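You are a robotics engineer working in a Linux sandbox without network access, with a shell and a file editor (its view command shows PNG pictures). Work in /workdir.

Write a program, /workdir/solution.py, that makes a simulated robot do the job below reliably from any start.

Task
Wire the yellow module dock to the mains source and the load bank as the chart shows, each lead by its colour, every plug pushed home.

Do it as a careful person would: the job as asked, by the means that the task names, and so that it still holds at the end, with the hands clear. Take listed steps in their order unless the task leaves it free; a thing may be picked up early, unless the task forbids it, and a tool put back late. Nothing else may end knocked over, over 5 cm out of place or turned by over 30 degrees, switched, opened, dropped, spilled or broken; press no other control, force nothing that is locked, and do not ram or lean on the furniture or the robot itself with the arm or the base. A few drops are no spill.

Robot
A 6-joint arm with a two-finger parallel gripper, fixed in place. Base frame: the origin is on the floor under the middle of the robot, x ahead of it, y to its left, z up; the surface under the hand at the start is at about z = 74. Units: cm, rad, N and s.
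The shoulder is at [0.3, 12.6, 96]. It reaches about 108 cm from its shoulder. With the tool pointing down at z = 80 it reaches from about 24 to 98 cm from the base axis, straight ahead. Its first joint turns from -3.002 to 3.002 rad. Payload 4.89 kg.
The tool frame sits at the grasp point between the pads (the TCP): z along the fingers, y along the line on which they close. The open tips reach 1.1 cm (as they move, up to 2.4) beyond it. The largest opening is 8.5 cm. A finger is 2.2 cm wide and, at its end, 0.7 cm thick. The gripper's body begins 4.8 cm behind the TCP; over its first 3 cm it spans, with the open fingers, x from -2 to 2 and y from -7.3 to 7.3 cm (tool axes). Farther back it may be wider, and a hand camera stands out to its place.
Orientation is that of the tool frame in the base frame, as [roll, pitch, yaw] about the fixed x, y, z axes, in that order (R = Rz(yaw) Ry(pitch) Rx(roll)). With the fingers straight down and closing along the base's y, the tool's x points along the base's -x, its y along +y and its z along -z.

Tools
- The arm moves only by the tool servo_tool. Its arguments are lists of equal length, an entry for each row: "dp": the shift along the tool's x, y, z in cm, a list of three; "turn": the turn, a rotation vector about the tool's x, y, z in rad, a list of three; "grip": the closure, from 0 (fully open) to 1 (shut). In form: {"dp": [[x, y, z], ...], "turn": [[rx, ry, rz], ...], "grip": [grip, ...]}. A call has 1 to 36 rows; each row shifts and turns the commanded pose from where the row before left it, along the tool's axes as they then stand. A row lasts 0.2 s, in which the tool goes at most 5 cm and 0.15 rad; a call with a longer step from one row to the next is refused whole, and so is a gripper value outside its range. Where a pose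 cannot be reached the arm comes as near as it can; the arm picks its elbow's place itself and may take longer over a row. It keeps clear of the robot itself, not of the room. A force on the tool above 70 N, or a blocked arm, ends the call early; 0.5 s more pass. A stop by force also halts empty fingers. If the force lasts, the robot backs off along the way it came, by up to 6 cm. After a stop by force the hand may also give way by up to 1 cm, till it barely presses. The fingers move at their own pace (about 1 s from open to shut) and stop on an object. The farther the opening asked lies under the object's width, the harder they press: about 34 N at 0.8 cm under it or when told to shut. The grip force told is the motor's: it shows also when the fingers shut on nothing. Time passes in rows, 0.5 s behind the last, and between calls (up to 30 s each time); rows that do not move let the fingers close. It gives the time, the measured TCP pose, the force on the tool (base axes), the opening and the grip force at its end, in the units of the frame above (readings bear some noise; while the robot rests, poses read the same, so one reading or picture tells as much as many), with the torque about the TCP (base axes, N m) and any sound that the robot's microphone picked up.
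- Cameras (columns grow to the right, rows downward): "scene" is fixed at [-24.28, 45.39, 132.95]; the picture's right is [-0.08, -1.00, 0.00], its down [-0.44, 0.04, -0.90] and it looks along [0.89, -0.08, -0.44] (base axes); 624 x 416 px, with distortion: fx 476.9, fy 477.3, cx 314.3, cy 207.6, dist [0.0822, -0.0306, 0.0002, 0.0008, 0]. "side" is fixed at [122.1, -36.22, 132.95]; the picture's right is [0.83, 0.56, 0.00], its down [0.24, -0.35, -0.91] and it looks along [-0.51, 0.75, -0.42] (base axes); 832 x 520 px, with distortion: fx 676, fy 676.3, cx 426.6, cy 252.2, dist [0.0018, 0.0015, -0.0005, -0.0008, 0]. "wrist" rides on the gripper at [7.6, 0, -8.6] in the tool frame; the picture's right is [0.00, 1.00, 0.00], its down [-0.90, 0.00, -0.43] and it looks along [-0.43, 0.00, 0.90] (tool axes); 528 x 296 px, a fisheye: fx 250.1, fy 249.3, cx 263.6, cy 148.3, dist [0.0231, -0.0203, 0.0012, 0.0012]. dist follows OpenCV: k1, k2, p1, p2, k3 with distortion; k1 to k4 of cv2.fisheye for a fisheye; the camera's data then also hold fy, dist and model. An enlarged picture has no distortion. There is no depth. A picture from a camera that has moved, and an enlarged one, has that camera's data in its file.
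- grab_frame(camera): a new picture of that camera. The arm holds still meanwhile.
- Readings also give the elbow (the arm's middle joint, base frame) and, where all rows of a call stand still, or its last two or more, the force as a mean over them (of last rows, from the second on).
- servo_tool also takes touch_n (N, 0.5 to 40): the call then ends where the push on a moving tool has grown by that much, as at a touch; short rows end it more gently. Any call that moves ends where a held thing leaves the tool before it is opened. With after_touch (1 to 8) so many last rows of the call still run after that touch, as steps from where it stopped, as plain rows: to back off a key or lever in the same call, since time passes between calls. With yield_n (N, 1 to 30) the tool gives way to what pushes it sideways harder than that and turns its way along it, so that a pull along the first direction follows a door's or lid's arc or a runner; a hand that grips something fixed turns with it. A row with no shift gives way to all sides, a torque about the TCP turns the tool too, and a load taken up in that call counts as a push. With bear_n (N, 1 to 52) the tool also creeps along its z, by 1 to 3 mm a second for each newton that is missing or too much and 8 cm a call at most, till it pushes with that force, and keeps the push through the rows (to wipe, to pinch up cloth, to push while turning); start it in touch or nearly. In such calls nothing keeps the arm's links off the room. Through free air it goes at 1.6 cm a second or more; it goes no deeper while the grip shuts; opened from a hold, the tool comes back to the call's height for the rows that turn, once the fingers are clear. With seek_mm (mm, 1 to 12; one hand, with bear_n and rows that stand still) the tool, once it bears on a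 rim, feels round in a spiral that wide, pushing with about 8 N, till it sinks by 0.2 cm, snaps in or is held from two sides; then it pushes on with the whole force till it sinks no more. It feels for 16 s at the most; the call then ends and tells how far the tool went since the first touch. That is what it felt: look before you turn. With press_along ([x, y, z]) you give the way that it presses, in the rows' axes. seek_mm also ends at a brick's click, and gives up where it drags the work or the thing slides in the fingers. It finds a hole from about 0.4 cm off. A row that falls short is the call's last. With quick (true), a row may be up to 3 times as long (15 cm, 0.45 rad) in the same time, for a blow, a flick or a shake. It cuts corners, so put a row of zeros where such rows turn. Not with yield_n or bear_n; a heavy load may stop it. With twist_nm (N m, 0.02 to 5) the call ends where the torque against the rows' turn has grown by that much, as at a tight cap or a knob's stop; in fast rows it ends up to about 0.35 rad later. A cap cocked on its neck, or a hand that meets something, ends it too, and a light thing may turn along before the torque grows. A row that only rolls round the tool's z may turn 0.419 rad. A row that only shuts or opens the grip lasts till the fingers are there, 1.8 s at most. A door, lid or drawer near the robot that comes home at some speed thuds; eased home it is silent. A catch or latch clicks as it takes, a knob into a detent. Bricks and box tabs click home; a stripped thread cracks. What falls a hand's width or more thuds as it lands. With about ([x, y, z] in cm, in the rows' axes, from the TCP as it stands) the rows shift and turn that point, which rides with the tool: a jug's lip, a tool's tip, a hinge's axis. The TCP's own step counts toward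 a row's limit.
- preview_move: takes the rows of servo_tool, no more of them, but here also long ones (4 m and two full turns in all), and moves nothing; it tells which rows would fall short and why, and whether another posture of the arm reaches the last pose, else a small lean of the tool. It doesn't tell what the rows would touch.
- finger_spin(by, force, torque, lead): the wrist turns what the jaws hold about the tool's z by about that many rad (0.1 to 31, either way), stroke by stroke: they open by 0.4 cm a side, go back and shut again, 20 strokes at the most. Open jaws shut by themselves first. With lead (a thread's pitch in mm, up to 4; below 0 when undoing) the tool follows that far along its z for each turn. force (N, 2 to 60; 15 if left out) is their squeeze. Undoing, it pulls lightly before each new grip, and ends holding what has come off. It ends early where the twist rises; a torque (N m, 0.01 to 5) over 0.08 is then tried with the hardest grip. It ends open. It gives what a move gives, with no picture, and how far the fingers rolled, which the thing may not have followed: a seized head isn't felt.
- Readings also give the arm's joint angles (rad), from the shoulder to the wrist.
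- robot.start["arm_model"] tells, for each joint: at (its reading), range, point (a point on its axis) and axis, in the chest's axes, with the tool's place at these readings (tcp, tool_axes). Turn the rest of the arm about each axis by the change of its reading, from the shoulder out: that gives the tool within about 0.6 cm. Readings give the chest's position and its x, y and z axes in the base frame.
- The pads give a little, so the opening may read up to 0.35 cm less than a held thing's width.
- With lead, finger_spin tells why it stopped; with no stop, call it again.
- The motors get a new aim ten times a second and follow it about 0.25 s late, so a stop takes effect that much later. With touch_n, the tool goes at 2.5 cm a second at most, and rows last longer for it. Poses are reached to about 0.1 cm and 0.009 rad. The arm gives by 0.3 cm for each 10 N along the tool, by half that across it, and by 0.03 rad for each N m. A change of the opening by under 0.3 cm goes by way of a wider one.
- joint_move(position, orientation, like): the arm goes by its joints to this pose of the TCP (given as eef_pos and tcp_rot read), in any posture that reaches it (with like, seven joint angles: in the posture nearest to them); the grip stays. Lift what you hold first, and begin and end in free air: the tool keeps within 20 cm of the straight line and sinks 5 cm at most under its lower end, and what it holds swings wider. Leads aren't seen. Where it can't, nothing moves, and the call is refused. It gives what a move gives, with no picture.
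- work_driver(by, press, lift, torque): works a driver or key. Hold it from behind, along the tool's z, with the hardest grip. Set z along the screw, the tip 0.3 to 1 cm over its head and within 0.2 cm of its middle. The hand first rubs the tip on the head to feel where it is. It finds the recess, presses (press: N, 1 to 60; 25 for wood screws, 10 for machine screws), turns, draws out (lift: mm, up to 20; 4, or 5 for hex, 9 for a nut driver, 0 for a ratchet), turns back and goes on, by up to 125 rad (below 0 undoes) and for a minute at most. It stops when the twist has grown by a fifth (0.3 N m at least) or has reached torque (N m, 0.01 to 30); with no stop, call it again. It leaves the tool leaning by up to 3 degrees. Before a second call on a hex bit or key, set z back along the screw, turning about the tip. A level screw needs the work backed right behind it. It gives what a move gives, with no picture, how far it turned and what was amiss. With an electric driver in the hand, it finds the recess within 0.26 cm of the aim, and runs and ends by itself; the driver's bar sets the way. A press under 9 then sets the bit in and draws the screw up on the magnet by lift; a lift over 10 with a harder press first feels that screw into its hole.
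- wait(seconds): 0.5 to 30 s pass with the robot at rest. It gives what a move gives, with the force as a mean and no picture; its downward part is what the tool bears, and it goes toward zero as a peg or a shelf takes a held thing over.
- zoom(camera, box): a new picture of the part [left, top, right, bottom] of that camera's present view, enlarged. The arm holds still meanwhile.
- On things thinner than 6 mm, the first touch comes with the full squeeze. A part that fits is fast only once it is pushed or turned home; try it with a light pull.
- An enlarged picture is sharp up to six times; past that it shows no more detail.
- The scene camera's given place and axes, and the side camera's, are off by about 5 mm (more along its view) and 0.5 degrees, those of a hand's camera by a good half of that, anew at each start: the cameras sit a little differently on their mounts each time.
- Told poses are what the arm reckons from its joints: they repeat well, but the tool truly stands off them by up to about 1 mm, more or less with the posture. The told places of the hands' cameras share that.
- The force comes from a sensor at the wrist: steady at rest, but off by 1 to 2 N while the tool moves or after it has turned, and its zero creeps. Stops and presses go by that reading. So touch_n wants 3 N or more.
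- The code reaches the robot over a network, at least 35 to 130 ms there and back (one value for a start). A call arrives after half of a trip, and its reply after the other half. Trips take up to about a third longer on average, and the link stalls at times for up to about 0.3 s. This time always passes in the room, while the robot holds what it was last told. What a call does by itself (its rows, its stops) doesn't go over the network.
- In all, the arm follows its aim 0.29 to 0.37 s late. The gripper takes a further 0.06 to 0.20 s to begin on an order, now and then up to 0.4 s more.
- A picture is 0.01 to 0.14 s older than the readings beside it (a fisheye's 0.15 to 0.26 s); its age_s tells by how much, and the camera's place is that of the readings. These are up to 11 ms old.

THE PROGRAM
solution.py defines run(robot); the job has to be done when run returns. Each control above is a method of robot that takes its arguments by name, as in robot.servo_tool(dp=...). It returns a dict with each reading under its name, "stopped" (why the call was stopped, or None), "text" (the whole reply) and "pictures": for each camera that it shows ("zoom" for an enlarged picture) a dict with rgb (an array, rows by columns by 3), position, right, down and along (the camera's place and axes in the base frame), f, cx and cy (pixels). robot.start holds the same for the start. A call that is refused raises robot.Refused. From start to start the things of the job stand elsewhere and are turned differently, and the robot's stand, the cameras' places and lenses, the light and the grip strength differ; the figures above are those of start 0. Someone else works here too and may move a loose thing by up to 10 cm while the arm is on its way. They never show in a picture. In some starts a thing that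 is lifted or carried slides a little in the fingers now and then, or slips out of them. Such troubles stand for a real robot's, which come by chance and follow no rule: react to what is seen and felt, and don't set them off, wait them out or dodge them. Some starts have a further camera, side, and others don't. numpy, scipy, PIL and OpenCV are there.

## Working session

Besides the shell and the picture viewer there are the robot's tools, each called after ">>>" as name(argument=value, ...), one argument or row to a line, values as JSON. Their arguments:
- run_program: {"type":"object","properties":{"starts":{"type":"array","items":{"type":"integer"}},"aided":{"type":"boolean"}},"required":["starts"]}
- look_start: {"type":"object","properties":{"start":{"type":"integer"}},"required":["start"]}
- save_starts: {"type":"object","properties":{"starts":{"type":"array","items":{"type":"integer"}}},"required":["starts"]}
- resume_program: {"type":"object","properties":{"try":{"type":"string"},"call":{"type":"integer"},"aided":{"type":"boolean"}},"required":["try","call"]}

Start 0 reads:
time_s: 0.0
eef_pos: [39.43, 30.02, 111.63]
tcp_rot: [3.141, 0.0, -3.141]
force: [0.0, 0.0, 0.0]
wrist_torque: [0.0, 0.0, 0.0]
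grip_width: 8.51
finger_force: 0.1
joint angles: [0.429, -0.147, 0.0, 1.775, 1.627, 1.571, 0.429]
elbow: [0.01, -2.0, 138.0]
chest position: [-0.0, 0.02, 96.0]
chest axes: [[1.0, 0.0, 0.0], [0.0, 1.0, 0.0], [0.0, 0.0, 1.0]]
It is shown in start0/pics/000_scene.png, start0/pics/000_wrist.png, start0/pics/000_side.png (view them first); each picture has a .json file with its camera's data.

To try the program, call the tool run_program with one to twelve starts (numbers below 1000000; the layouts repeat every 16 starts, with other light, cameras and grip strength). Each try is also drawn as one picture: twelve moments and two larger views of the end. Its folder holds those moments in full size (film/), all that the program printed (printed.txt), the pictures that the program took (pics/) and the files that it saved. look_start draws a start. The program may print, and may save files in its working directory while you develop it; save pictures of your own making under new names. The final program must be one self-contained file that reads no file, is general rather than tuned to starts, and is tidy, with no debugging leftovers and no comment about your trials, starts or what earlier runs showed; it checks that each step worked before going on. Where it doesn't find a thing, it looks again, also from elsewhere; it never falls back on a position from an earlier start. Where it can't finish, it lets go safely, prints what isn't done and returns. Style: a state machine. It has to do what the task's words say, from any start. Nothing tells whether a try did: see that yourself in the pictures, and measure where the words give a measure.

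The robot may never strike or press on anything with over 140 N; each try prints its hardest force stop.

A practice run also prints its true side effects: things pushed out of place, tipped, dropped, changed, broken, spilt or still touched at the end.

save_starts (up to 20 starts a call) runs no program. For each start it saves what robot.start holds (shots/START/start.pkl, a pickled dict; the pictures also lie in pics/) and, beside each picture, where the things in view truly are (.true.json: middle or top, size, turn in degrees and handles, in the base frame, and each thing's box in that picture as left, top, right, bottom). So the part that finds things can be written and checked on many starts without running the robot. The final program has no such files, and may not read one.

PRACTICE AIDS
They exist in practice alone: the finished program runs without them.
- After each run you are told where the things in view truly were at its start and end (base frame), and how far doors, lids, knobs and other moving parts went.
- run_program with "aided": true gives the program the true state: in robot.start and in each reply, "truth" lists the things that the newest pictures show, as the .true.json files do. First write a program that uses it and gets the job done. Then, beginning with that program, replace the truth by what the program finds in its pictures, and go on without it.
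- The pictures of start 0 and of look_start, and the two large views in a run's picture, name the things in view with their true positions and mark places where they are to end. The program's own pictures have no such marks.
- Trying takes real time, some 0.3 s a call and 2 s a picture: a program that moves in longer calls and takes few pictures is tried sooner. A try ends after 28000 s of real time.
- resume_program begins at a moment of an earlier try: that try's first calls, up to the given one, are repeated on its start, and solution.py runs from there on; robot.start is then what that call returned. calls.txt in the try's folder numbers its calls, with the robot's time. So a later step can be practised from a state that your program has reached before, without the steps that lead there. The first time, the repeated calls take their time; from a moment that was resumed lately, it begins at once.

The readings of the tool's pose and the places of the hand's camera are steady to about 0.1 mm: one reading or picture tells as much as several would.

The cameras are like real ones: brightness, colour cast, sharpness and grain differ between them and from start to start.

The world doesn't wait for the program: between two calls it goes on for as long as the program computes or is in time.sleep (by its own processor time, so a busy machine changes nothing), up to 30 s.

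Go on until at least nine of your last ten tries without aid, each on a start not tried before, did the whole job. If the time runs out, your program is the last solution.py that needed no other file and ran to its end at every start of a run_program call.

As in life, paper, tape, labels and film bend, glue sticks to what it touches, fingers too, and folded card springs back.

```bash
cd /workdir; ls -laR . | head -50; cat start0/pics/*.json; nproc; free -g; python3 -V
```

```text
.:
total 16
drwxr-xr-x  4 agent agent 4096 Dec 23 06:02 .
drwxr-xr-x 22 root  root  4096 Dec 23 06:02 ..
drwxr-xr-x  2 agent agent 4096 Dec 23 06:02 pics
drwxr-xr-x  3 agent agent 4096 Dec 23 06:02 start0

./pics:
total 8
drwxr-xr-x 2 agent agent 4096 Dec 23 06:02 .
drwxr-xr-x 4 agent agent 4096 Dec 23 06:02 ..

./start0:
total 12
drwxr-xr-x 3 agent agent 4096 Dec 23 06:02 .
drwxr-xr-x 4 agent agent 4096 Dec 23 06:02 ..
drwxr-xr-x 2 agent agent 4096 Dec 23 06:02 pics

./start0/pics:
total 1300
drwxr-xr-x 2 agent agent   4096 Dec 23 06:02 .
drwxr-xr-x 3 agent agent   4096 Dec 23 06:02 ..
-rw-r--r-- 1 agent agent    275 Jan  1  1970 000_scene.json
-rw-r--r-- 1 agent agent 438055 Jan  1  1970 000_scene.png
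-rw-r--r-- 1 agent agent    275 Jan  1  1970 000_side.json
-rw-r--r-- 1 agent agent 594755 Jan  1  1970 000_side.png
-rw-r--r-- 1 agent agent    268 Jan  1  1970 000_wrist.json
-rw-r--r-- 1 agent agent 273446 Jan  1  1970 000_wrist.png
{"position": [-24.28, 45.39, 132.95], "right": [-0.0849, -0.9964, 0.0], "down": [-0.438, 0.0373, -0.8982], "along": [0.8949, -0.0762, -0.4396], "f": 476.9, "cx": 314.3, "cy": 207.6, "fy": 477.3, "dist": [0.0822, -0.0306, 0.0002, 0.0008, 0], "model": "radial", "age_s": 0.024}{"position": [122.1, -36.22, 132.95], "right": [0.8257, 0.5642, 0.0], "down": [0.2366, -0.3463, -0.9078], "along": [-0.5121, 0.7495, -0.4194], "f": 676.0, "cx": 426.6, "cy": 252.2, "fy": 676.3, "dist": [0.0018, 0.0015, -0.0005, -0.0008, 0], "model": "radial", "age_s": 0.024}{"position": [31.88, 29.97, 120.31], "right": [-0.0012, 1.0, 0.0003], "down": [0.9025, 0.001, 0.4307], "along": [0.4307, 0.0007, -0.9025], "f": 250.1, "cx": 263.6, "cy": 148.3, "fy": 249.3, "dist": [0.0231, -0.0203, 0.0012, 0.0012], "model": "fisheye", "age_s": 0.161}2
               total        used        free      shared  buff/cache   available
Mem:               3           0           3           0           0           3
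Swap:              0           0           0
Python 3.13.15
```

View /workdir/start0/pics/000_scene.png

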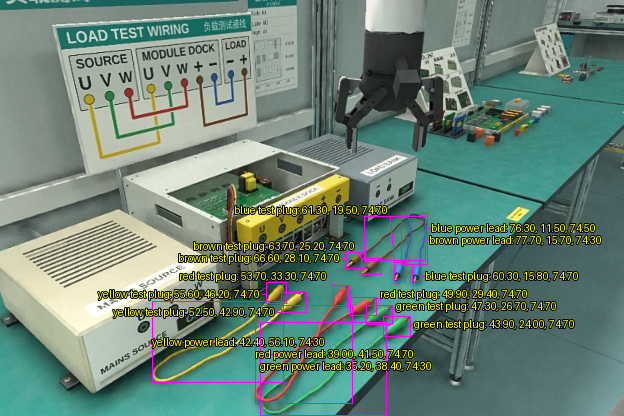

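View /workdir/start0/pics/000_wrist.png

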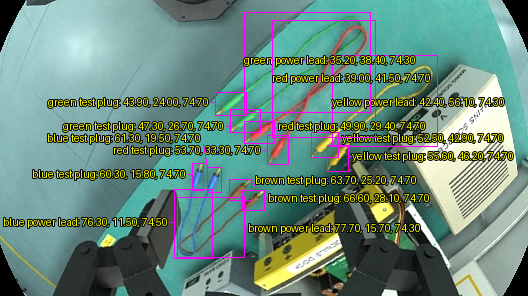

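View /workdir/start0/pics/000_side.png

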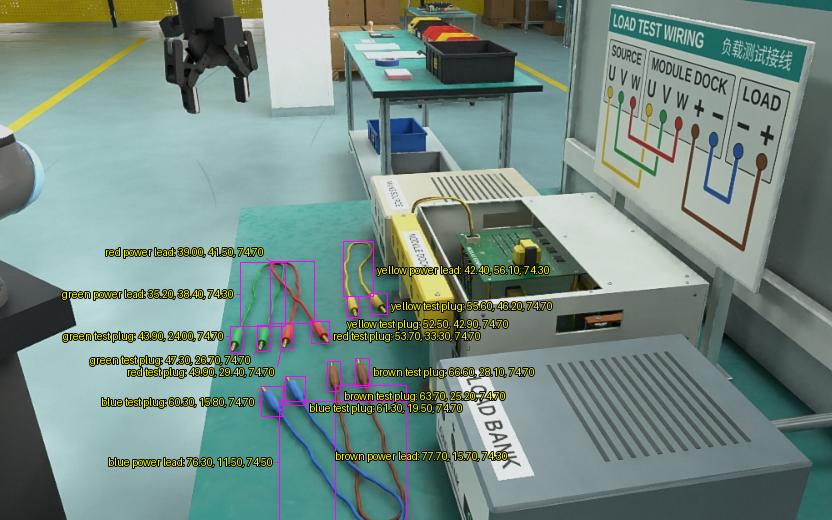

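>>> save_starts(
  starts=[0,1,2,3,4,5,6,7,8,9,10,11,12,13,14,15],
)

```text
shots/0: start.pkl, pics/000_scene.true.json, pics/000_wrist.true.json, pics/000_side.true.json
shots/1: start.pkl, pics/000_scene.true.json, pics/000_wrist.true.json, pics/000_side.true.json
shots/2: start.pkl, pics/000_scene.true.json, pics/000_wrist.true.json, pics/000_side.true.json
shots/3: start.pkl, pics/000_scene.true.json, pics/000_wrist.true.json, pics/000_side.true.json
shots/4: start.pkl, pics/000_scene.true.json, pics/000_wrist.true.json, pics/000_side.true.json
shots/5: start.pkl, pics/000_scene.true.json, pics/000_wrist.true.json, pics/000_side.true.json
shots/6: start.pkl, pics/000_scene.true.json, pics/000_wrist.true.json, pics/000_side.true.json
shots/7: start.pkl, pics/000_scene.true.json, pics/000_wrist.true.json, pics/000_side.true.json
shots/8: start.pkl, pics/000_scene.true.json, pics/000_wrist.true.json, pics/000_side.true.json
shots/9: start.pkl, pics/000_scene.true.json, pics/000_wrist.true.json, pics/000_side.true.json
shots/10: start.pkl, pics/000_scene.true.json, pics/000_wrist.true.json, pics/000_side.true.json
shots/11: start.pkl, pics/000_scene.true.json, pics/000_wrist.true.json, pics/000_side.true.json
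shots/12: start.pkl, pics/000_scene.true.json, pics/000_wrist.true.json, pics/000_side.true.json
shots/13: start.pkl, pics/000_scene.true.json, pics/000_wrist.true.json, pics/000_side.true.json
shots/14: start.pkl, pics/000_scene.true.json, pics/000_wrist.true.json, pics/000_side.true.json
shots/15: start.pkl, pics/000_scene.true.json, pics/000_wrist.true.json, pics/000_side.true.json
```

```bash
cd /workdir; ls -R shots/0; cat shots/0/pics/000_scene.true.json; echo; python3 -c "
import pickle
s=pickle.load(open('shots/0/start.pkl','rb'))
for k,v in s.items():
    if k=='pictures':
        for c,p in v.items(): print(c,{a:(b if a!='rgb' else b.shape) for a,b in p.items()})
    else: print(k,':',v)
"; pip list 2>/dev/null
```

```text
shots/0:
pics
start.pkl

shots/0/pics:
000_scene.json
000_scene.png
000_scene.true.json
000_side.json
000_side.png
000_side.true.json
000_wrist.json
000_wrist.png
000_wrist.true.json
{"time_s": 0.0, "things": [{"name": "yellow power lead", "centre": [42.4, 56.1, 74.3], "corners": [[49.9, 45.1, 74.7], [52.7, 47.9, 74.7], [36.7, 66.4, 74.2], [34.3, 64.4, 74.2]], "top_z": 74.7, "box": [152, 301, 283, 382]}, {"name": "yellow test plug", "centre": [52.5, 42.9, 74.7], "size": [1.5, 1.5, 7.2], "yaw": -131.0, "tilt": 90, "foot_top_z": [74.0, 75.5], "box": [281, 292, 306, 312]}, {"name": "yellow test plug", "centre": [55.6, 46.2, 74.7], "size": [1.5, 1.5, 7.2], "yaw": -121.0, "tilt": 90, "foot_top_z": [74.0, 75.5], "box": [266, 282, 286, 303]}, {"name": "green power lead", "centre": [35.2, 38.4, 74.3], "corners": [[41.8, 26.7, 74.7], [45.2, 29.4, 74.7], [28.9, 48.7, 74.2], [26.7, 47.0, 74.2]], "top_z": 74.7, "box": [260, 322, 386, 415]}, {"name": "green test plug", "centre": [43.9, 24.0, 74.7], "size": [1.5, 1.5, 7.2], "yaw": -143.0, "tilt": 90, "foot_top_z":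 [74.0, 75.5], "box": [383, 316, 410, 336]}, {"name": "green test plug", "centre": [47.3, 26.7, 74.7], "size": [1.5, 1.5, 7.2], "yaw": -142.0, "tilt": 90, "foot_top_z": [74.0, 75.5], "box": [366, 305, 392, 324]}, {"name": "red power lead", "centre": [39.0, 41.5, 74.7], "corners": [[28.4, 47.0, 74.9], [47.9, 32.1, 74.7], [50.7, 34.9, 74.7], [29.9, 49.6, 74.5]], "top_z": 75.1, "box": [255, 305, 352, 403]}, {"name": "red test plug", "centre": [49.9, 29.4, 74.7], "size": [1.5, 1.5, 7.2], "yaw": -143.0, "tilt": 90, "foot_top_z": [73.8, 75.6], "box": [350, 297, 376, 315]}, {"name": "red test plug", "centre": [53.7, 33.3, 74.7], "size": [1.5, 1.5, 7.2], "yaw": -119.0, "tilt": 90, "foot_top_z": [73.8, 75.6], "box": [333, 285, 348, 307]}, {"name": "brown power lead", "centre": [77.7, 15.7, 74.3], "corners": [[66.1, 22.9, 74.7], [85.0, 6.9, 74.2], [87.5, 9.3, 74.2], [69.2, 25.9, 74.7]], "top_z": 74.7, "box": [364, 216, 425, 260]}, {"name": "brown test plug", "centre": [63.7, 25.2, 74.7], "size": [1.5, 1.5, 7.2], "yaw": -133.0, "tilt": 90, "foot_top_z": [74.0, 75.5], "box": [361, 258, 381, 274]}, {"name": "brown test plug", "centre": [66.6, 28.1, 74.7], "size": [1.5, 1.5, 7.2], "yaw": -132.0, "tilt": 90, "foot_top_z": [74.0, 75.5], "box": [346, 252, 365, 268]}, {"name": "blue power lead", "centre": [76.3, 11.5, 74.5], "corners": [[63.5, 14.5, 74.7], [87.1, 6.6, 74.3], [88.1, 9.1, 74.7], [64.3, 17.9, 74.7]], "top_z": 74.9, "box": [401, 213, 427, 264]}, {"name": "blue test plug", "centre": [60.3, 15.8, 74.7], "size": [1.5, 1.5, 7.2], "yaw": 67.0, "tilt": 90, "foot_top_z": [73.8, 75.6], "box": [412, 264, 421, 283]}, {"name": "blue test plug", "centre": [61.3, 19.5, 74.7], "size": [1.5, 1.5, 7.2], "yaw": 63.0, "tilt": 90, "foot_top_z": [73.8, 75.6], "box": [394, 262, 405, 281]}]}
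stopped : None
text : time_s: 0.0
eef_pos: [39.43, 30.02, 111.63]
tcp_rot: [3.141, 0.0, -3.141]
force: [0.0, 0.0, 0.0]
wrist_torque: [0.0, 0.0, 0.0]
grip_width: 8.51
finger_force: 0.1
joint angles: [0.429, -0.147, 0.0, 1.775, 1.627, 1.571, 0.429]
elbow: [0.01, -2.0, 138.0]
chest position: [-0.0, 0.02, 96.0]
chest axes: [[1.0, 0.0, 0.0], [0.0, 1.0, 0.0], [0.0, 0.0, 1.0]]
time_s : 0.0
eef_pos : [39.43, 30.02, 111.63]
tcp_rot : [3.141, 0.0, -3.141]
force : [0.0, 0.0, 0.0]
wrist_torque : [0.0, 0.0, 0.0]
grip_width : 8.51
finger_force : 0.1
joint angles : [0.429, -0.147, 0.0, 1.775, 1.627, 1.571, 0.429]
elbow : [0.01, -2.0, 138.0]
chest position : [-0.0, 0.02, 96.0]
chest axes : [[1.0, 0.0, 0.0], [0.0, 1.0, 0.0], [0.0, 0.0, 1.0]]
scene {'position': array([-24.28,  45.39, 132.95]), 'right': array([-0.0849, -0.9964,  0.    ]), 'down': array([-0.438 ,  0.0373, -0.8982]), 'along': array([ 0.8949, -0.0762, -0.4396]), 'f': 476.9, 'cx': 314.3, 'cy': 207.6, 'fy': 477.3, 'dist': array([ 0.0822, -0.0306,  0.0002,  0.0008,  0.    ]), 'model': 'radial', 'age_s': 0.024, 'rgb': (416, 624, 3)}
wrist {'position': array([ 31.88,  29.97, 120.31]), 'right': array([-1.2e-03,  1.0e+00,  3.0e-04]), 'down': array([0.9025, 0.001 , 0.4307]), 'along': array([ 4.307e-01,  7.000e-04, -9.025e-01]), 'f': 250.1, 'cx': 263.6, 'cy': 148.3, 'fy': 249.3, 'dist': array([ 0.0231, -0.0203,  0.0012,  0.0012]), 'model': 'fisheye', 'age_s': 0.161, 'rgb': (296, 528, 3)}
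side {'position': array([122.1 , -36.22, 132.95]), 'right': array([0.8257, 0.5642, 0.    ]), 'down': array([ 0.2366, -0.3463, -0.9078]), 'along': array([-0.5121,  0.7495, -0.4194]), 'f': 676.0, 'cx': 426.6, 'cy': 252.2, 'fy': 676.3, 'dist': array([ 0.0018,  0.0015, -0.0005, -0.0008,  0.    ]), 'model': 'radial', 'age_s': 0.024, 'rgb': (520, 832, 3)}
arm_model : {'at': [0.42883, -0.14731, 0.0, 1.77448, 1.62682, 1.57062, 0.42883], 'range': [[-2.96706, 2.96706], [-1.65806, 1.95477], [0.0, 0.0], [0.03491, 2.86234], [-1.15192, 4.76475], [-2.96706, 2.96706], [-3.05433, 3.05433]], 'point': [[6.0, 0.0, 0.0], [0.26, 12.55, 0.0], [0.26, 12.55, 0.0], [0.03, -1.96, 42.04], [35.63, 14.32, 39.83], [30.35, 25.87, 39.83], [39.44, 30.02, 29.83]], 'axis': [[0.0, 0.0, 1.0], [-0.4158, 0.9095, 0.0], [0.0, 0.0, 0.0], [-0.4158, 0.9095, 0.0], [0.4158, -0.9095, 0.0], [-0.9095, -0.4158, 0.0002], [-0.0003, 0.0001, -1.0]], 'slides': [False, False, False, False, False, False, False], 'tcp': [39.43, 30.03, 15.63], 'tool_axes': [[-1.0, -0.0001, 0.0003], [-0.0001, 1.0, 0.0001], [-0.0003, 0.0001, -1.0]]}
```

```bash
cd /workdir; python3 -c "
import pickle,numpy as np
from PIL import Image
for g in range(4):
    ims=[pickle.load(open(f'shots/{i}/start.pkl','rb'))['pictures']['scene']['rgb'] for i in range(g*4,g*4+4)]
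    print([i.shape for i in ims])
    H=max(i.shape[0] for i in ims);W=max(i.shape[1] for i in ims)
    o=np.zeros((2*H,2*W,3),np.uint8)
    for k,i in enumerate(ims): o[k//2*H:k//2*H+i.shape[0],k%2*W:k%2*W+i.shape[1]]=i
    Image.fromarray(o).save(f'pics/m{g}.png')
for i in range(16):
    s=pickle.load(open(f'shots/{i}/start.pkl','rb'))
    print(i,s['eef_pos'],s['tcp_rot'],list(s['pictures']),s['pictures']['scene']['position'],s['pictures']['wrist']['f'],s['pictures']['wrist']['rgb'].shape, s.get('chest position'))
"
```

```text
[(416, 624, 3), (416, 624, 3), (416, 624, 3), (416, 624, 3)]
[(416, 624, 3), (416, 624, 3), (416, 624, 3), (416, 624, 3)]
[(416, 624, 3), (416, 624, 3), (416, 624, 3), (416, 624, 3)]
[(416, 624, 3), (416, 624, 3), (416, 624, 3), (416, 624, 3)]
0 [39.43, 30.02, 111.63] [3.141, 0.0, -3.141] ['scene', 'wrist', 'side'] [-24.28  45.39 132.95] 250.1 (296, 528, 3) [-0.0, 0.02, 96.0]
1 [11.84, 42.08, 109.51] [-3.14, 0.0, -3.14] ['scene', 'wrist', 'side'] [ 76.22 -69.92 165.22] 250.1 (296, 528, 3) [0.0, -0.01, 96.0]
2 [44.81, 32.87, 116.65] [-3.142, 0.0, -3.14] ['scene', 'wrist', 'side'] [ 88.49 -52.57 181.6 ] 250.1 (296, 528, 3) [-0.0, -0.02, 96.0]
3 [55.71, -6.13, 109.6] [-3.141, 0.0, -3.142] ['scene', 'wrist', 'side'] [-20.18  46.86 127.82] 250.1 (296, 528, 3) [0.0, 0.0, 96.0]
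4 [36.47, 49.97, 112.26] [-3.14, 0.0, -3.142] ['scene', 'wrist', 'side'] [ 71.39 -69.62 174.09] 250.1 (296, 528, 3) [0.0, -0.0, 96.0]
5 [60.31, 4.54, 110.81] [3.14, 0.0, -3.141] ['scene', 'wrist', 'side'] [ 69.5  -54.23 129.41] 250.1 (296, 528, 3) [0.01, 0.01, 96.0]
6 [53.94, 17.43, 113.09] [-3.141, 0.0, 3.142] ['scene', 'wrist', 'side'] [ 76.83 -39.91 152.15] 250.1 (296, 528, 3) [-0.01, -0.02, 96.01]
7 [46.19, 10.03, 116.88] [-3.142, -0.002, 3.141] ['scene', 'wrist', 'side'] [ 92.86 -55.25 116.83] 250.1 (296, 528, 3) [-0.01, -0.0, 96.0]
8 [12.15, 43.4, 118.09] [-3.141, 0.0, 3.141] ['scene', 'wrist', 'side'] [ 74.67 -49.11 119.35] 250.1 (296, 528, 3) [0.01, 0.01, 96.0]
9 [46.84, 42.12, 110.11] [3.142, 0.0, 3.142] ['scene', 'wrist', 'side'] [ 87.66 -51.57 151.22] 250.1 (296, 528, 3) [-0.02, -0.03, 95.99]
10 [44.12, 20.32, 110.22] [3.142, 0.002, 3.142] ['scene', 'wrist', 'side'] [ -5.4   70.51 153.06] 250.1 (296, 528, 3) [-0.01, -0.0, 96.0]
11 [58.49, 5.42, 114.34] [-3.141, 0.0, 3.14] ['scene', 'wrist', 'side'] [ 89.91 -36.58 149.05] 250.1 (296, 528, 3) [0.01, -0.0, 96.0]
12 [52.85, 18.56, 115.75] [-3.142, -0.002, 3.14] ['scene', 'wrist', 'side'] [ 77.24 -56.83 136.16] 250.1 (296, 528, 3) [-0.0, 0.01, 96.01]
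13 [62.2, 12.12, 112.59] [3.141, 0.002, -3.141] ['scene', 'wrist', 'side'] [ 95.12 -34.98 161.18] 250.1 (296, 528, 3) [0.01, 0.01, 96.01]
14 [12.35, 43.88, 110.28] [-3.14, 0.0, -3.141] ['scene', 'wrist', 'side'] [-17.95  72.99 146.03] 250.1 (296, 528, 3) [-0.01, 0.0, 96.0]
15 [32.83, 31.93, 110.73] [-3.14, -0.002, 3.142] ['scene', 'wrist', 'side'] [ 90.27 -48.06 144.99] 250.1 (296, 528, 3) [0.02, -0.0, 96.01]
```

View /workdir/pics/m0.png

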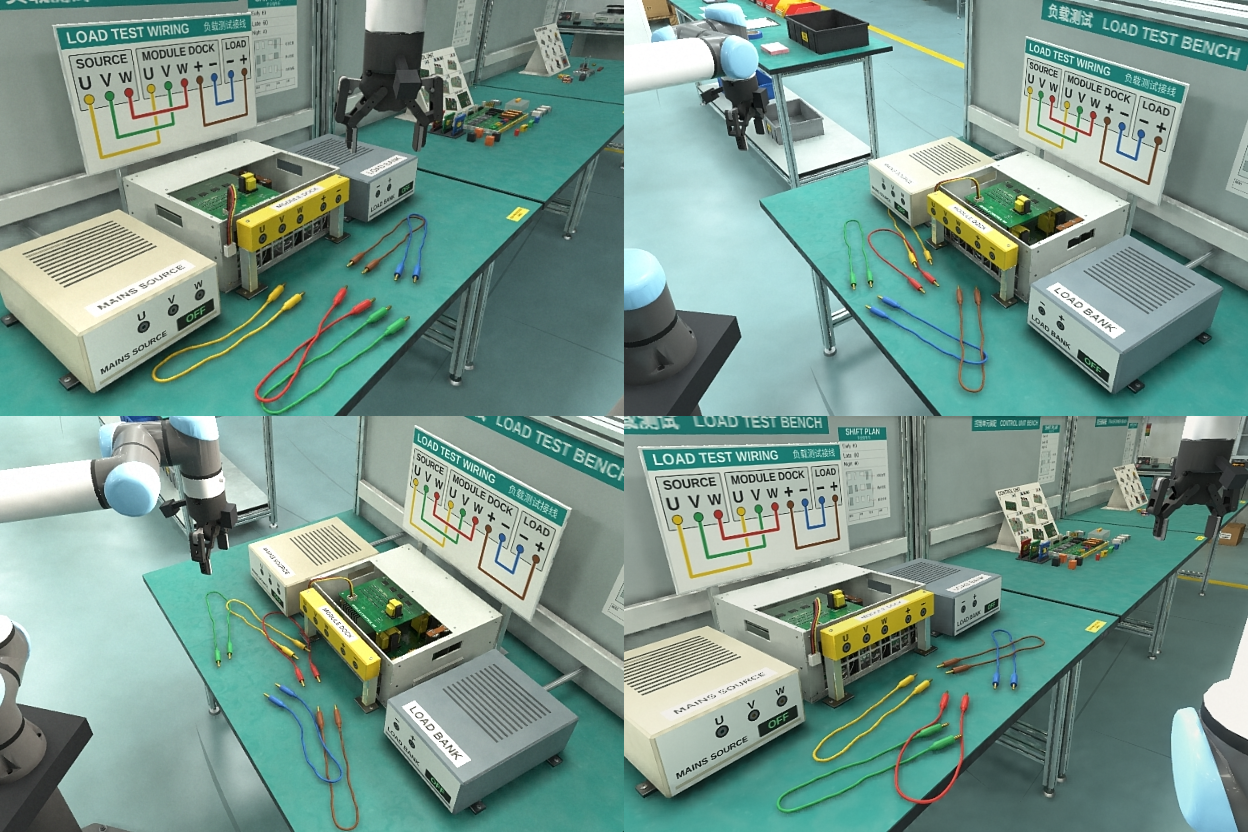

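View /workdir/pics/m1.png

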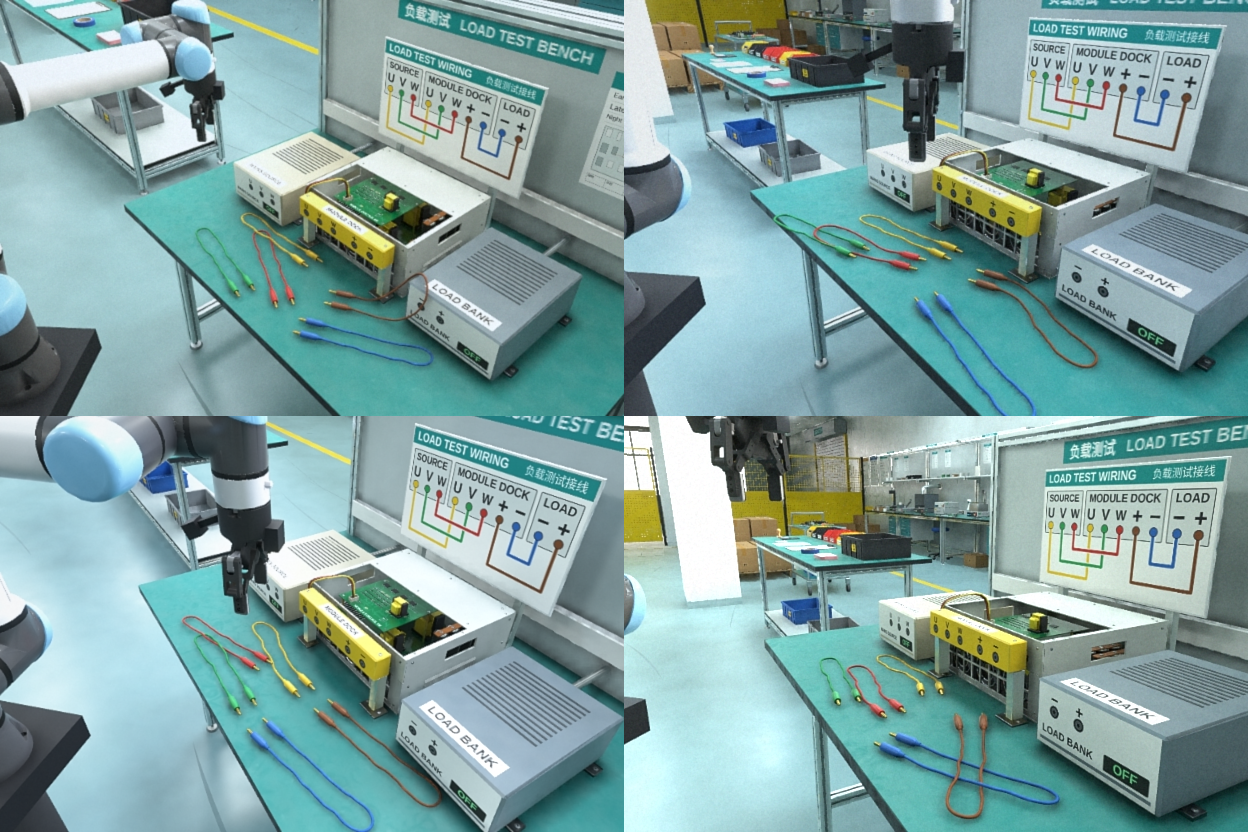

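View /workdir/pics/m2.png

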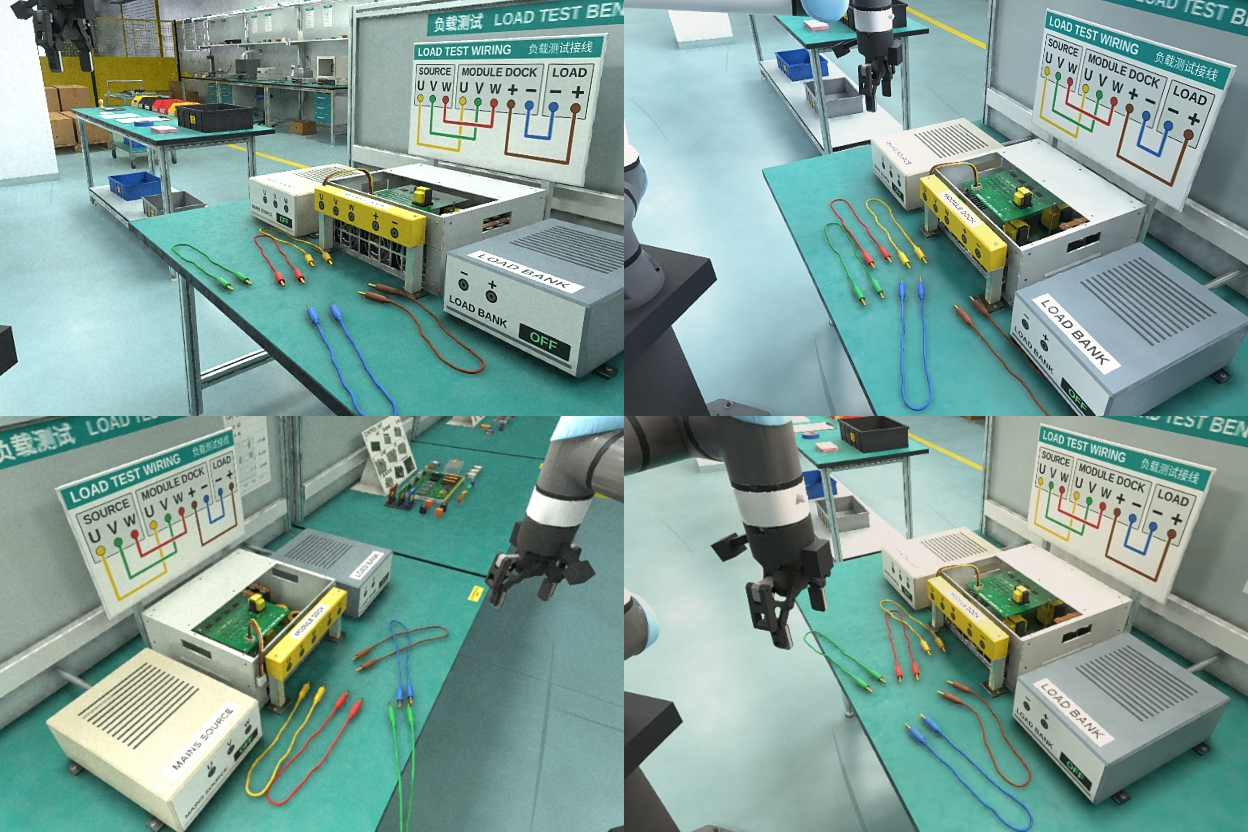

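View /workdir/pics/m3.png

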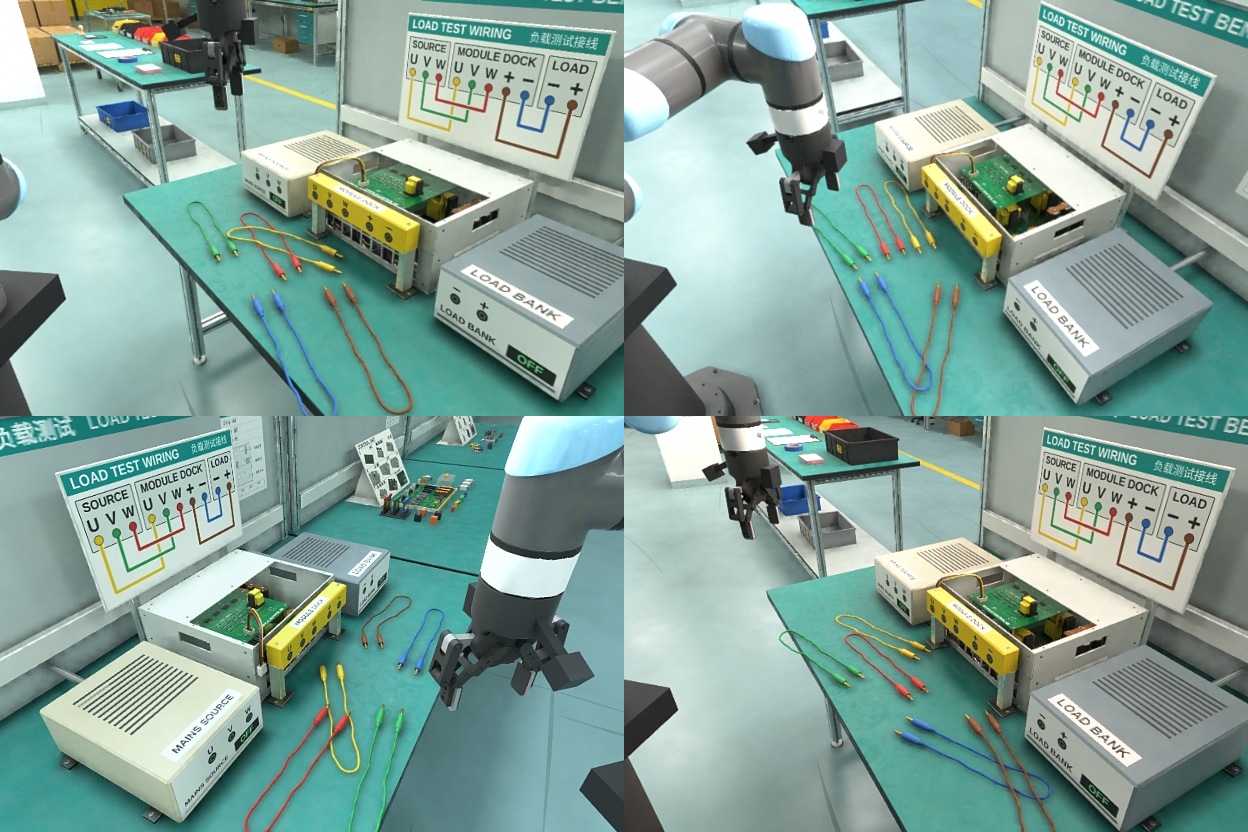

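```bash
cd /workdir; python3 -c "
import json,glob
for i in range(16):
    d={}
    for c in ['scene','wrist','side']:
        for t in json.load(open(f'shots/{i}/pics/000_{c}.true.json'))['things']:
            d[(t['name'],tuple(t['centre']))]=t
    print(i, sorted(set(k[0] for k in d if 'plug' not in k[0] and 'lead' not in k[0])))
    print('   ',[(k[0][:3],k[1],t['yaw'],t['tilt']) for k,t in d.items() if 'plug' in k[0]])
"
cat > solution.py <<'E'
import pickle
def run(robot):
    print(robot.start.get('truth'))
    print([a for a in dir(robot) if not a.startswith('_')])
    r=robot.zoom(camera='scene',box=[60,200,240,380]); print(r['text']); print({k:v for k,v in r['pictures']['zoom'].items() if k!='rgb'}, r['pictures']['zoom']['rgb'].shape)
    r=robot.zoom(camera='scene',box=[230,170,370,300])
    r=robot.zoom(camera='scene',box=[250,270,350,340])
    r=robot.zoom(camera='wrist',box=[200,80,300,160]); print(r['text']); print({k:v for k,v in r['pictures']['zoom'].items() if k!='rgb'}, r['pictures']['zoom']['rgb'].shape)
    r=robot.zoom(camera='wrist',box=[0,0,528,296]); print(r['text']); print({k:v for k,v in r['pictures']['zoom'].items() if k!='rgb'}, r['pictures']['zoom']['rgb'].shape)
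    r=robot.zoom(camera='wrist',box=[132,74,396,222]); print(r['text']); print({k:v for k,v in r['pictures']['zoom'].items() if k!='rgb'}, r['pictures']['zoom']['rgb'].shape)
    r=robot.servo_tool(dp=[[0,0,1]],turn=[[0,0,0]],grip=[0.5]); print(r['text'], list(r), list(r['pictures']))
    r=robot.preview_move(dp=[[0,0,10],[100,0,0]],turn=[[0,0,0],[0,0,0]],grip=[0.5,0.5]); print(r)
    r=robot.grab_frame(camera='wrist'); print(r['text'], list(r), list(r['pictures']))
E
```

```text
0 []
    [('yel', (52.5, 42.9, 74.7), -131.0, 90), ('yel', (55.6, 46.2, 74.7), -121.0, 90), ('gre', (43.9, 24.0, 74.7), -143.0, 90), ('gre', (47.3, 26.7, 74.7), -142.0, 90), ('red', (49.9, 29.4, 74.7), -143.0, 90), ('red', (53.7, 33.3, 74.7), -119.0, 90), ('bro', (63.7, 25.2, 74.7), -133.0, 90), ('bro', (66.6, 28.1, 74.7), -132.0, 90), ('blu', (60.3, 15.8, 74.7), 67.0, 90), ('blu', (61.3, 19.5, 74.7), 63.0, 90)]
1 []
    [('yel', (49.3, 45.4, 74.7), -154.0, 90), ('yel', (53.2, 47.2, 74.7), 28.0, 90), ('gre', (36.0, 34.4, 74.7), -158.0, 90), ('gre', (39.9, 36.1, 74.7), -158.0, 90), ('red', (52.5, 35.1, 74.7), -135.0, 90), ('red', (55.5, 38.2, 74.7), 46.0, 90), ('bro', (63.6, 33.2, 74.7), -168.0, 90), ('bro', (67.9, 33.8, 74.7), -168.0, 90), ('blu', (44.9, 24.3, 74.7), -116.0, 90), ('blu', (46.8, 28.2, 74.7), -116.0, 90)]
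2 []
    [('yel', (54.3, 49.9, 74.7), -120.0, 90), ('yel', (56.7, 53.4, 74.7), -121.0, 91), ('gre', (35.9, 43.2, 74.7), -156.0, 90), ('gre', (37.9, 46.8, 74.7), -157.0, 90), ('red', (59.6, 41.9, 74.7), -147.0, 90), ('red', (63.2, 44.3, 74.7), 33.0, 90), ('bro', (68.0, 30.0, 74.7), -159.0, 90), ('bro', (72.0, 31.5, 74.7), -159.0, 90), ('blu', (55.6, 32.5, 74.7), 67.0, 90), ('blu', (57.3, 36.5, 74.7), -114.0, 90)]
3 []
    [('yel', (66.6, 40.1, 74.7), -131.0, 90), ('yel', (69.5, 43.4, 74.7), 52.0, 90), ('gre', (46.9, 37.7, 74.7), -154.0, 90), ('gre', (50.7, 39.6, 74.7), -154.0, 90), ('red', (59.3, 31.9, 74.7), -107.0, 90), ('red', (60.5, 36.0, 74.7), 74.0, 90), ('bro', (73.1, 31.1, 74.7), 23.0, 90), ('bro', (76.5, 32.9, 74.7), 28.0, 90), ('blu', (66.2, 19.5, 74.7), 72.0, 90), ('blu', (67.0, 23.5, 74.8), 66.0, 90)]
4 []
    [('yel', (59.4, 45.5, 74.7), -133.0, 90), ('yel', (63.2, 47.7, 74.7), 49.0, 90), ('gre', (43.3, 33.2, 74.7), -146.0, 90), ('gre', (46.9, 35.7, 74.7), -146.0, 90), ('red', (54.3, 30.4, 74.7), -165.0, 90), ('red', (58.3, 31.7, 74.7), -160.0, 90), ('bro', (70.7, 28.8, 74.7), 76.0, 90), ('bro', (71.8, 33.1, 74.7), -104.0, 90), ('blu', (63.8, 18.7, 74.7), 77.0, 90), ('blu', (64.8, 22.9, 74.7), 77.0, 90)]
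5 []
    [('yel', (59.1, 35.7, 74.7), -124.0, 90), ('yel', (61.5, 39.3, 74.7), 58.0, 90), ('gre', (37.4, 33.6, 74.7), -121.0, 90), ('gre', (39.6, 37.2, 74.7), -121.0, 90), ('red', (51.8, 29.8, 74.7), -109.0, 90), ('red', (53.2, 33.9, 74.7), 72.0, 90), ('bro', (69.8, 24.9, 74.7), -112.0, 90), ('bro', (71.3, 28.9, 74.7), -113.0, 90), ('blu', (58.5, 15.6, 74.7), 35.0, 90), ('blu', (62.0, 18.0, 74.7), 35.0, 90)]
6 []
    [('yel', (54.7, 35.3, 74.7), -132.0, 90), ('yel', (57.5, 38.5, 74.7), 51.0, 90), ('gre', (43.3, 27.2, 74.7), -137.0, 90), ('gre', (45.9, 30.8, 74.7), -137.0, 90), ('red', (42.0, 41.3, 74.7), 62.0, 90), ('red', (44.3, 44.5, 74.7), 64.0, 90), ('bro', (64.4, 28.2, 74.7), -125.0, 90), ('bro', (66.8, 31.7, 74.7), -126.0, 90), ('blu', (51.7, 19.2, 74.7), 57.0, 90), ('blu', (54.0, 22.8, 74.7), 58.0, 90)]
7 []
    [('yel', (60.2, 42.6, 74.7), -155.0, 90), ('yel', (64.1, 44.4, 74.7), -158.0, 90), ('gre', (44.4, 33.0, 74.7), -144.0, 90), ('gre', (47.9, 35.6, 74.7), -144.0, 90), ('red', (55.5, 29.5, 74.7), -132.0, 90), ('red', (58.3, 32.8, 74.7), 49.0, 90), ('bro', (72.2, 29.2, 74.7), -159.0, 90), ('bro', (76.8, 30.7, 74.7), -168.0, 90), ('blu', (63.3, 15.7, 74.7), -113.0, 90), ('blu', (64.7, 19.9, 74.7), -110.0, 90)]
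8 []
    [('yel', (55.5, 56.9, 74.7), -160.0, 90), ('yel', (59.5, 58.5, 74.8), 4.0, 90), ('gre', (40.1, 41.9, 74.7), -133.0, 90), ('gre', (43.0, 45.1, 74.7), -134.0, 90), ('red', (50.9, 46.0, 74.7), -155.0, 90), ('red', (54.8, 47.9, 74.7), 28.0, 90), ('bro', (71.0, 40.6, 74.7), -116.0, 90), ('bro', (72.9, 44.5, 74.7), -119.0, 90), ('blu', (60.4, 31.9, 74.7), 24.0, 90), ('blu', (64.3, 33.6, 74.7), 24.0, 90)]
9 []
    [('yel', (55.7, 30.5, 74.7), -137.0, 90), ('yel', (58.8, 33.4, 74.7), 45.0, 90), ('gre', (50.2, 16.6, 74.7), -136.0, 90), ('gre', (53.3, 19.6, 74.7), -137.0, 90), ('red', (47.5, 28.0, 74.7), -134.0, 90), ('red', (50.4, 31.1, 74.7), 47.0, 90), ('bro', (73.5, 17.6, 74.7), -131.0, 90), ('bro', (76.4, 20.9, 74.7), -131.0, 90), ('blu', (58.5, 21.0, 74.7), 21.0, 90), ('blu', (62.5, 22.6, 74.7), 21.0, 90)]
10 []
    [('yel', (61.5, 51.8, 74.7), 53.0, 90), ('yel', (63.5, 55.2, 74.7), 53.0, 90), ('gre', (50.3, 32.8, 74.7), -106.0, 90), ('gre', (51.3, 37.0, 74.7), -104.0, 90), ('red', (55.0, 44.5, 74.7), -135.0, 90), ('red', (58.2, 47.1, 74.7), 45.0, 90), ('bro', (68.0, 37.2, 74.7), -161.0, 90), ('bro', (72.4, 37.1, 74.7), 27.0, 90), ('blu', (56.3, 30.0, 74.7), 70.0, 90), ('blu', (55.9, 32.9, 74.7), 65.0, 90)]
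11 []
    [('yel', (61.4, 51.1, 74.7), -144.0, 90), ('yel', (64.8, 53.7, 74.7), -144.0, 90), ('gre', (50.7, 33.2, 74.7), -119.0, 90), ('gre', (52.7, 37.0, 74.7), -119.0, 90), ('red', (57.8, 39.5, 74.7), -153.0, 90), ('red', (61.6, 41.5, 74.7), 29.0, 90), ('bro', (72.4, 34.8, 74.7), -108.0, 90), ('bro', (73.7, 38.9, 74.7), -109.0, 90), ('blu', (67.9, 22.3, 74.7), 57.0, 90), ('blu', (70.3, 25.9, 74.7), 58.0, 90)]
12 []
    [('yel', (69.1, 28.7, 74.7), -118.0, 90), ('yel', (69.2, 35.3, 74.7), 55.0, 90), ('gre', (41.9, 31.3, 74.7), -146.0, 90), ('gre', (45.5, 33.7, 74.7), -146.0, 90), ('red', (58.5, 25.8, 74.7), -144.0, 90), ('red', (61.8, 29.3, 74.8), -85.0, 89), ('bro', (70.4, 18.7, 74.7), -156.0, 90), ('bro', (74.3, 20.5, 74.7), -156.0, 90), ('blu', (56.2, 14.1, 74.7), 30.0, 90), ('blu', (60.0, 16.2, 74.7), 30.0, 90)]
13 []
    [('yel', (68.5, 40.5, 74.7), -142.0, 90), ('yel', (71.9, 43.1, 74.7), 41.0, 90), ('gre', (53.8, 30.0, 74.7), -122.0, 90), ('gre', (56.1, 33.6, 74.7), -122.0, 90), ('red', (61.3, 36.0, 74.7), -141.0, 90), ('red', (64.7, 38.8, 74.7), 40.0, 90), ('bro', (78.5, 26.4, 74.7), -172.0, 90), ('bro', (82.9, 27.1, 74.7), -173.0, 90), ('blu', (60.9, 23.3, 74.7), -135.0, 90), ('blu', (64.1, 26.1, 74.7), -135.0, 90)]
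14 []
    [('yel', (58.6, 45.6, 74.7), -101.0, 90), ('yel', (59.4, 49.9, 74.7), 83.0, 90), ('gre', (39.4, 38.2, 74.7), -125.0, 90), ('gre', (41.8, 41.7, 74.7), -125.0, 90), ('red', (42.3, 50.5, 74.8), -77.0, 89), ('red', (45.8, 54.1, 74.8), 69.0, 90), ('bro', (67.5, 31.0, 74.7), -104.0, 90), ('bro', (68.6, 35.1, 74.7), -105.0, 90), ('blu', (54.8, 25.7, 74.7), 47.0, 90), ('blu', (57.7, 28.9, 74.7), 48.0, 90)]
15 []
    [('yel', (59.6, 43.6, 74.7), -114.0, 90), ('yel', (61.4, 47.5, 74.7), 69.0, 90), ('gre', (46.8, 29.7, 74.7), -118.0, 90), ('gre', (48.9, 33.5, 74.7), -118.0, 90), ('red', (62.8, 29.3, 74.7), -128.0, 90), ('red', (65.5, 32.7, 74.7), 53.0, 90), ('bro', (80.4, 23.2, 74.8), -127.0, 89), ('bro', (84.0, 25.2, 74.7), 34.0, 90), ('blu', (68.1, 16.3, 74.7), 75.0, 90), ('blu', (69.1, 20.5, 74.7), 73.0, 90)]
```

>>> run_program(
  starts=[0],
  aided=true,
)

```text
start 0: the program ran to its end; ended at 3 s after 9 calls; force stops 0; side effects: none; picture: runs/002_start0/film.png
truly, at the start (base frame, cm): yellow power lead middle [42.4, 56.1, 74.3]; yellow test plug middle [52.5, 42.9, 74.7], turned -131.0 degrees; yellow test plug middle [55.6, 46.2, 74.7], turned -121.0 degrees; green power lead middle [35.2, 38.4, 74.3]; green test plug middle [43.9, 24.0, 74.7], turned -143.0 degrees; green test plug middle [47.3, 26.7, 74.7], turned -142.0 degrees; red power lead middle [39.0, 41.5, 74.7]; red test plug middle [49.9, 29.4, 74.7], turned -143.0 degrees; red test plug middle [53.7, 33.3, 74.7], turned -119.0 degrees; brown power lead middle [77.7, 15.7, 74.3]; brown test plug middle [63.7, 25.2, 74.7], turned -133.0 degrees; brown test plug middle [66.6, 28.1, 74.7], turned -132.0 degrees; blue power lead middle [76.3, 11.5, 74.5]; blue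 test plug middle [60.3, 15.8, 74.7], turned 67.0 degrees; blue test plug middle [61.3, 19.5, 74.7], turned 63.0 degrees
truly, at the end (base frame, cm): yellow power lead middle [42.4, 56.1, 74.3]; yellow test plug middle [52.5, 42.9, 74.7], turned -131.0 degrees; yellow test plug middle [55.6, 46.2, 74.7], turned -121.0 degrees; green power lead middle [35.2, 38.4, 74.3]; green test plug middle [43.9, 24.0, 74.7], turned -143.0 degrees; green test plug middle [47.3, 26.7, 74.7], turned -142.0 degrees; red power lead middle [39.0, 41.5, 74.7]; red test plug middle [49.9, 29.4, 74.7], turned -143.0 degrees; red test plug middle [53.7, 33.3, 74.7], turned -119.0 degrees; brown power lead middle [77.7, 15.7, 74.3]; brown test plug middle [63.7, 25.2, 74.7], turned -133.0 degrees; brown test plug middle [66.6, 28.1, 74.7], turned -132.0 degrees; blue power lead middle [76.3, 11.5, 74.5]; blue test plug middle [60.3, 15.8, 74.7], turned 67.0 degrees; blue test plug middle [61.3, 19.5, 74.7], turned 63.0 degrees
 of the arm reaches the last pose)", 'would fall short': "row 2 (row 2: the arm would meet the robot's body; short by 85.0 cm and 0.0 rad; another posture of the arm reaches the last pose)", 'truth': [{'name': 'yellow power lead', 'centre': [42.4, 56.1, 74.3], 'corners': [[49.9, 45.1, 74.7], [52.7, 47.9, 74.7], [36.7, 66.4, 74.2], [34.3, 64.4, 74.2]], 'top_z': 74.7}, {'name': 'yellow test plug', 'centre': [52.5, 42.9, 74.7], 'size': [1.5, 1.5, 7.2], 'yaw': -131.0, 'tilt': 90, 'foot_top_z': [74.0, 75.5]}, {'name': 'yellow test plug', 'centre': [55.6, 46.2, 74.7], 'size': [1.5, 1.5, 7.2], 'yaw': -121.0, 'tilt': 90, 'foot_top_z': [74.0, 75.5]}, {'name': 'green power lead', 'centre': [35.2, 38.4, 74.3], 'corners': [[41.8, 26.7, 74.7], [45.2, 29.4, 74.7], [28.9, 48.7, 74.2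], [26.7, 47.0, 74.2]], 'top_z': 74.7}, {'name': 'green test plug', 'centre': [43.9, 24.0, 74.7], 'size': [1.5, 1.5, 7.2], 'yaw': -143.0, 'tilt': 90, 'foot_top_z': [74.0, 75.5]}, {'name': 'green test plug', 'centre': [47.3, 26.7, 74.7], 'size': [1.5, 1.5, 7.2], 'yaw': -142.0, 'tilt': 90, 'foot_top_z': [74.0, 75.5]}, {'name': 'red power lead', 'centre': [39.0, 41.5, 74.7], 'corners': [[28.4, 47.0, 74.9], [47.9, 32.1, 74.7], [50.7, 34.9, 74.7], [29.9, 49.6, 74.5]], 'top_z': 75.1}, {'name': 'red test plug', 'centre': [49.9, 29.4, 74.7], 'size': [1.5, 1.5, 7.2], 'yaw': -143.0, 'tilt': 90, 'foot_top_z': [73.8, 75.6]}, {'name': 'red test plug', 'centre': [53.7, 33.3, 74.7], 'size': [1.5, 1.5, 7.2], 'yaw': -119.0, 'tilt': 90, 'foot_top_z': [73.8, 75.6]}, {'name': 'brown power lead', 'centre': [77.7, 15.7, 74.3], 'corners': [[66.1, 22.9, 74.7], [85.0, 6.9, 74.2], [87.5, 9.3, 74.2], [69.2, 25.9, 74.7]], 'top_z': 74.7}, {'name': 'brown test plug', 'centre': [63.7, 25.2, 74.7], 'size': [1.5, 1.5, 7.2], 'yaw': -133.0, 'tilt': 90, 'foot_top_z': [74.0, 75.5]}, {'name': 'brown test plug', 'centre': [66.6, 28.1, 74.7], 'size': [1.5, 1.5, 7.2], 'yaw': -132.0, 'tilt': 90, 'foot_top_z': [74.0, 75.5]}, {'name': 'blue power lead', 'centre': [76.3, 11.5, 74.5], 'corners': [[63.5, 14.5, 74.7], [87.1, 6.6, 74.3], [88.1, 9.1, 74.7], [64.3, 17.9, 74.7]], 'top_z': 74.9}, {'name': 'blue test plug', 'centre': [60.3, 15.8, 74.7], 'size': [1.5, 1.5, 7.2], 'yaw': 67.0, 'tilt': 90, 'foot_top_z': [73.8, 75.6]}, {'name': 'blue test plug', 'centre': [61.3, 19.5, 74.7], 'size': [1.5, 1.5, 7.2], 'yaw': 63.0, 'tilt': 90, 'foot_top_z': [73.8, 75.6]}], 'pictures': {}}
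taken ['stopped', 'text', 'taken', 'truth', 'pictures'] ['wrist']
```

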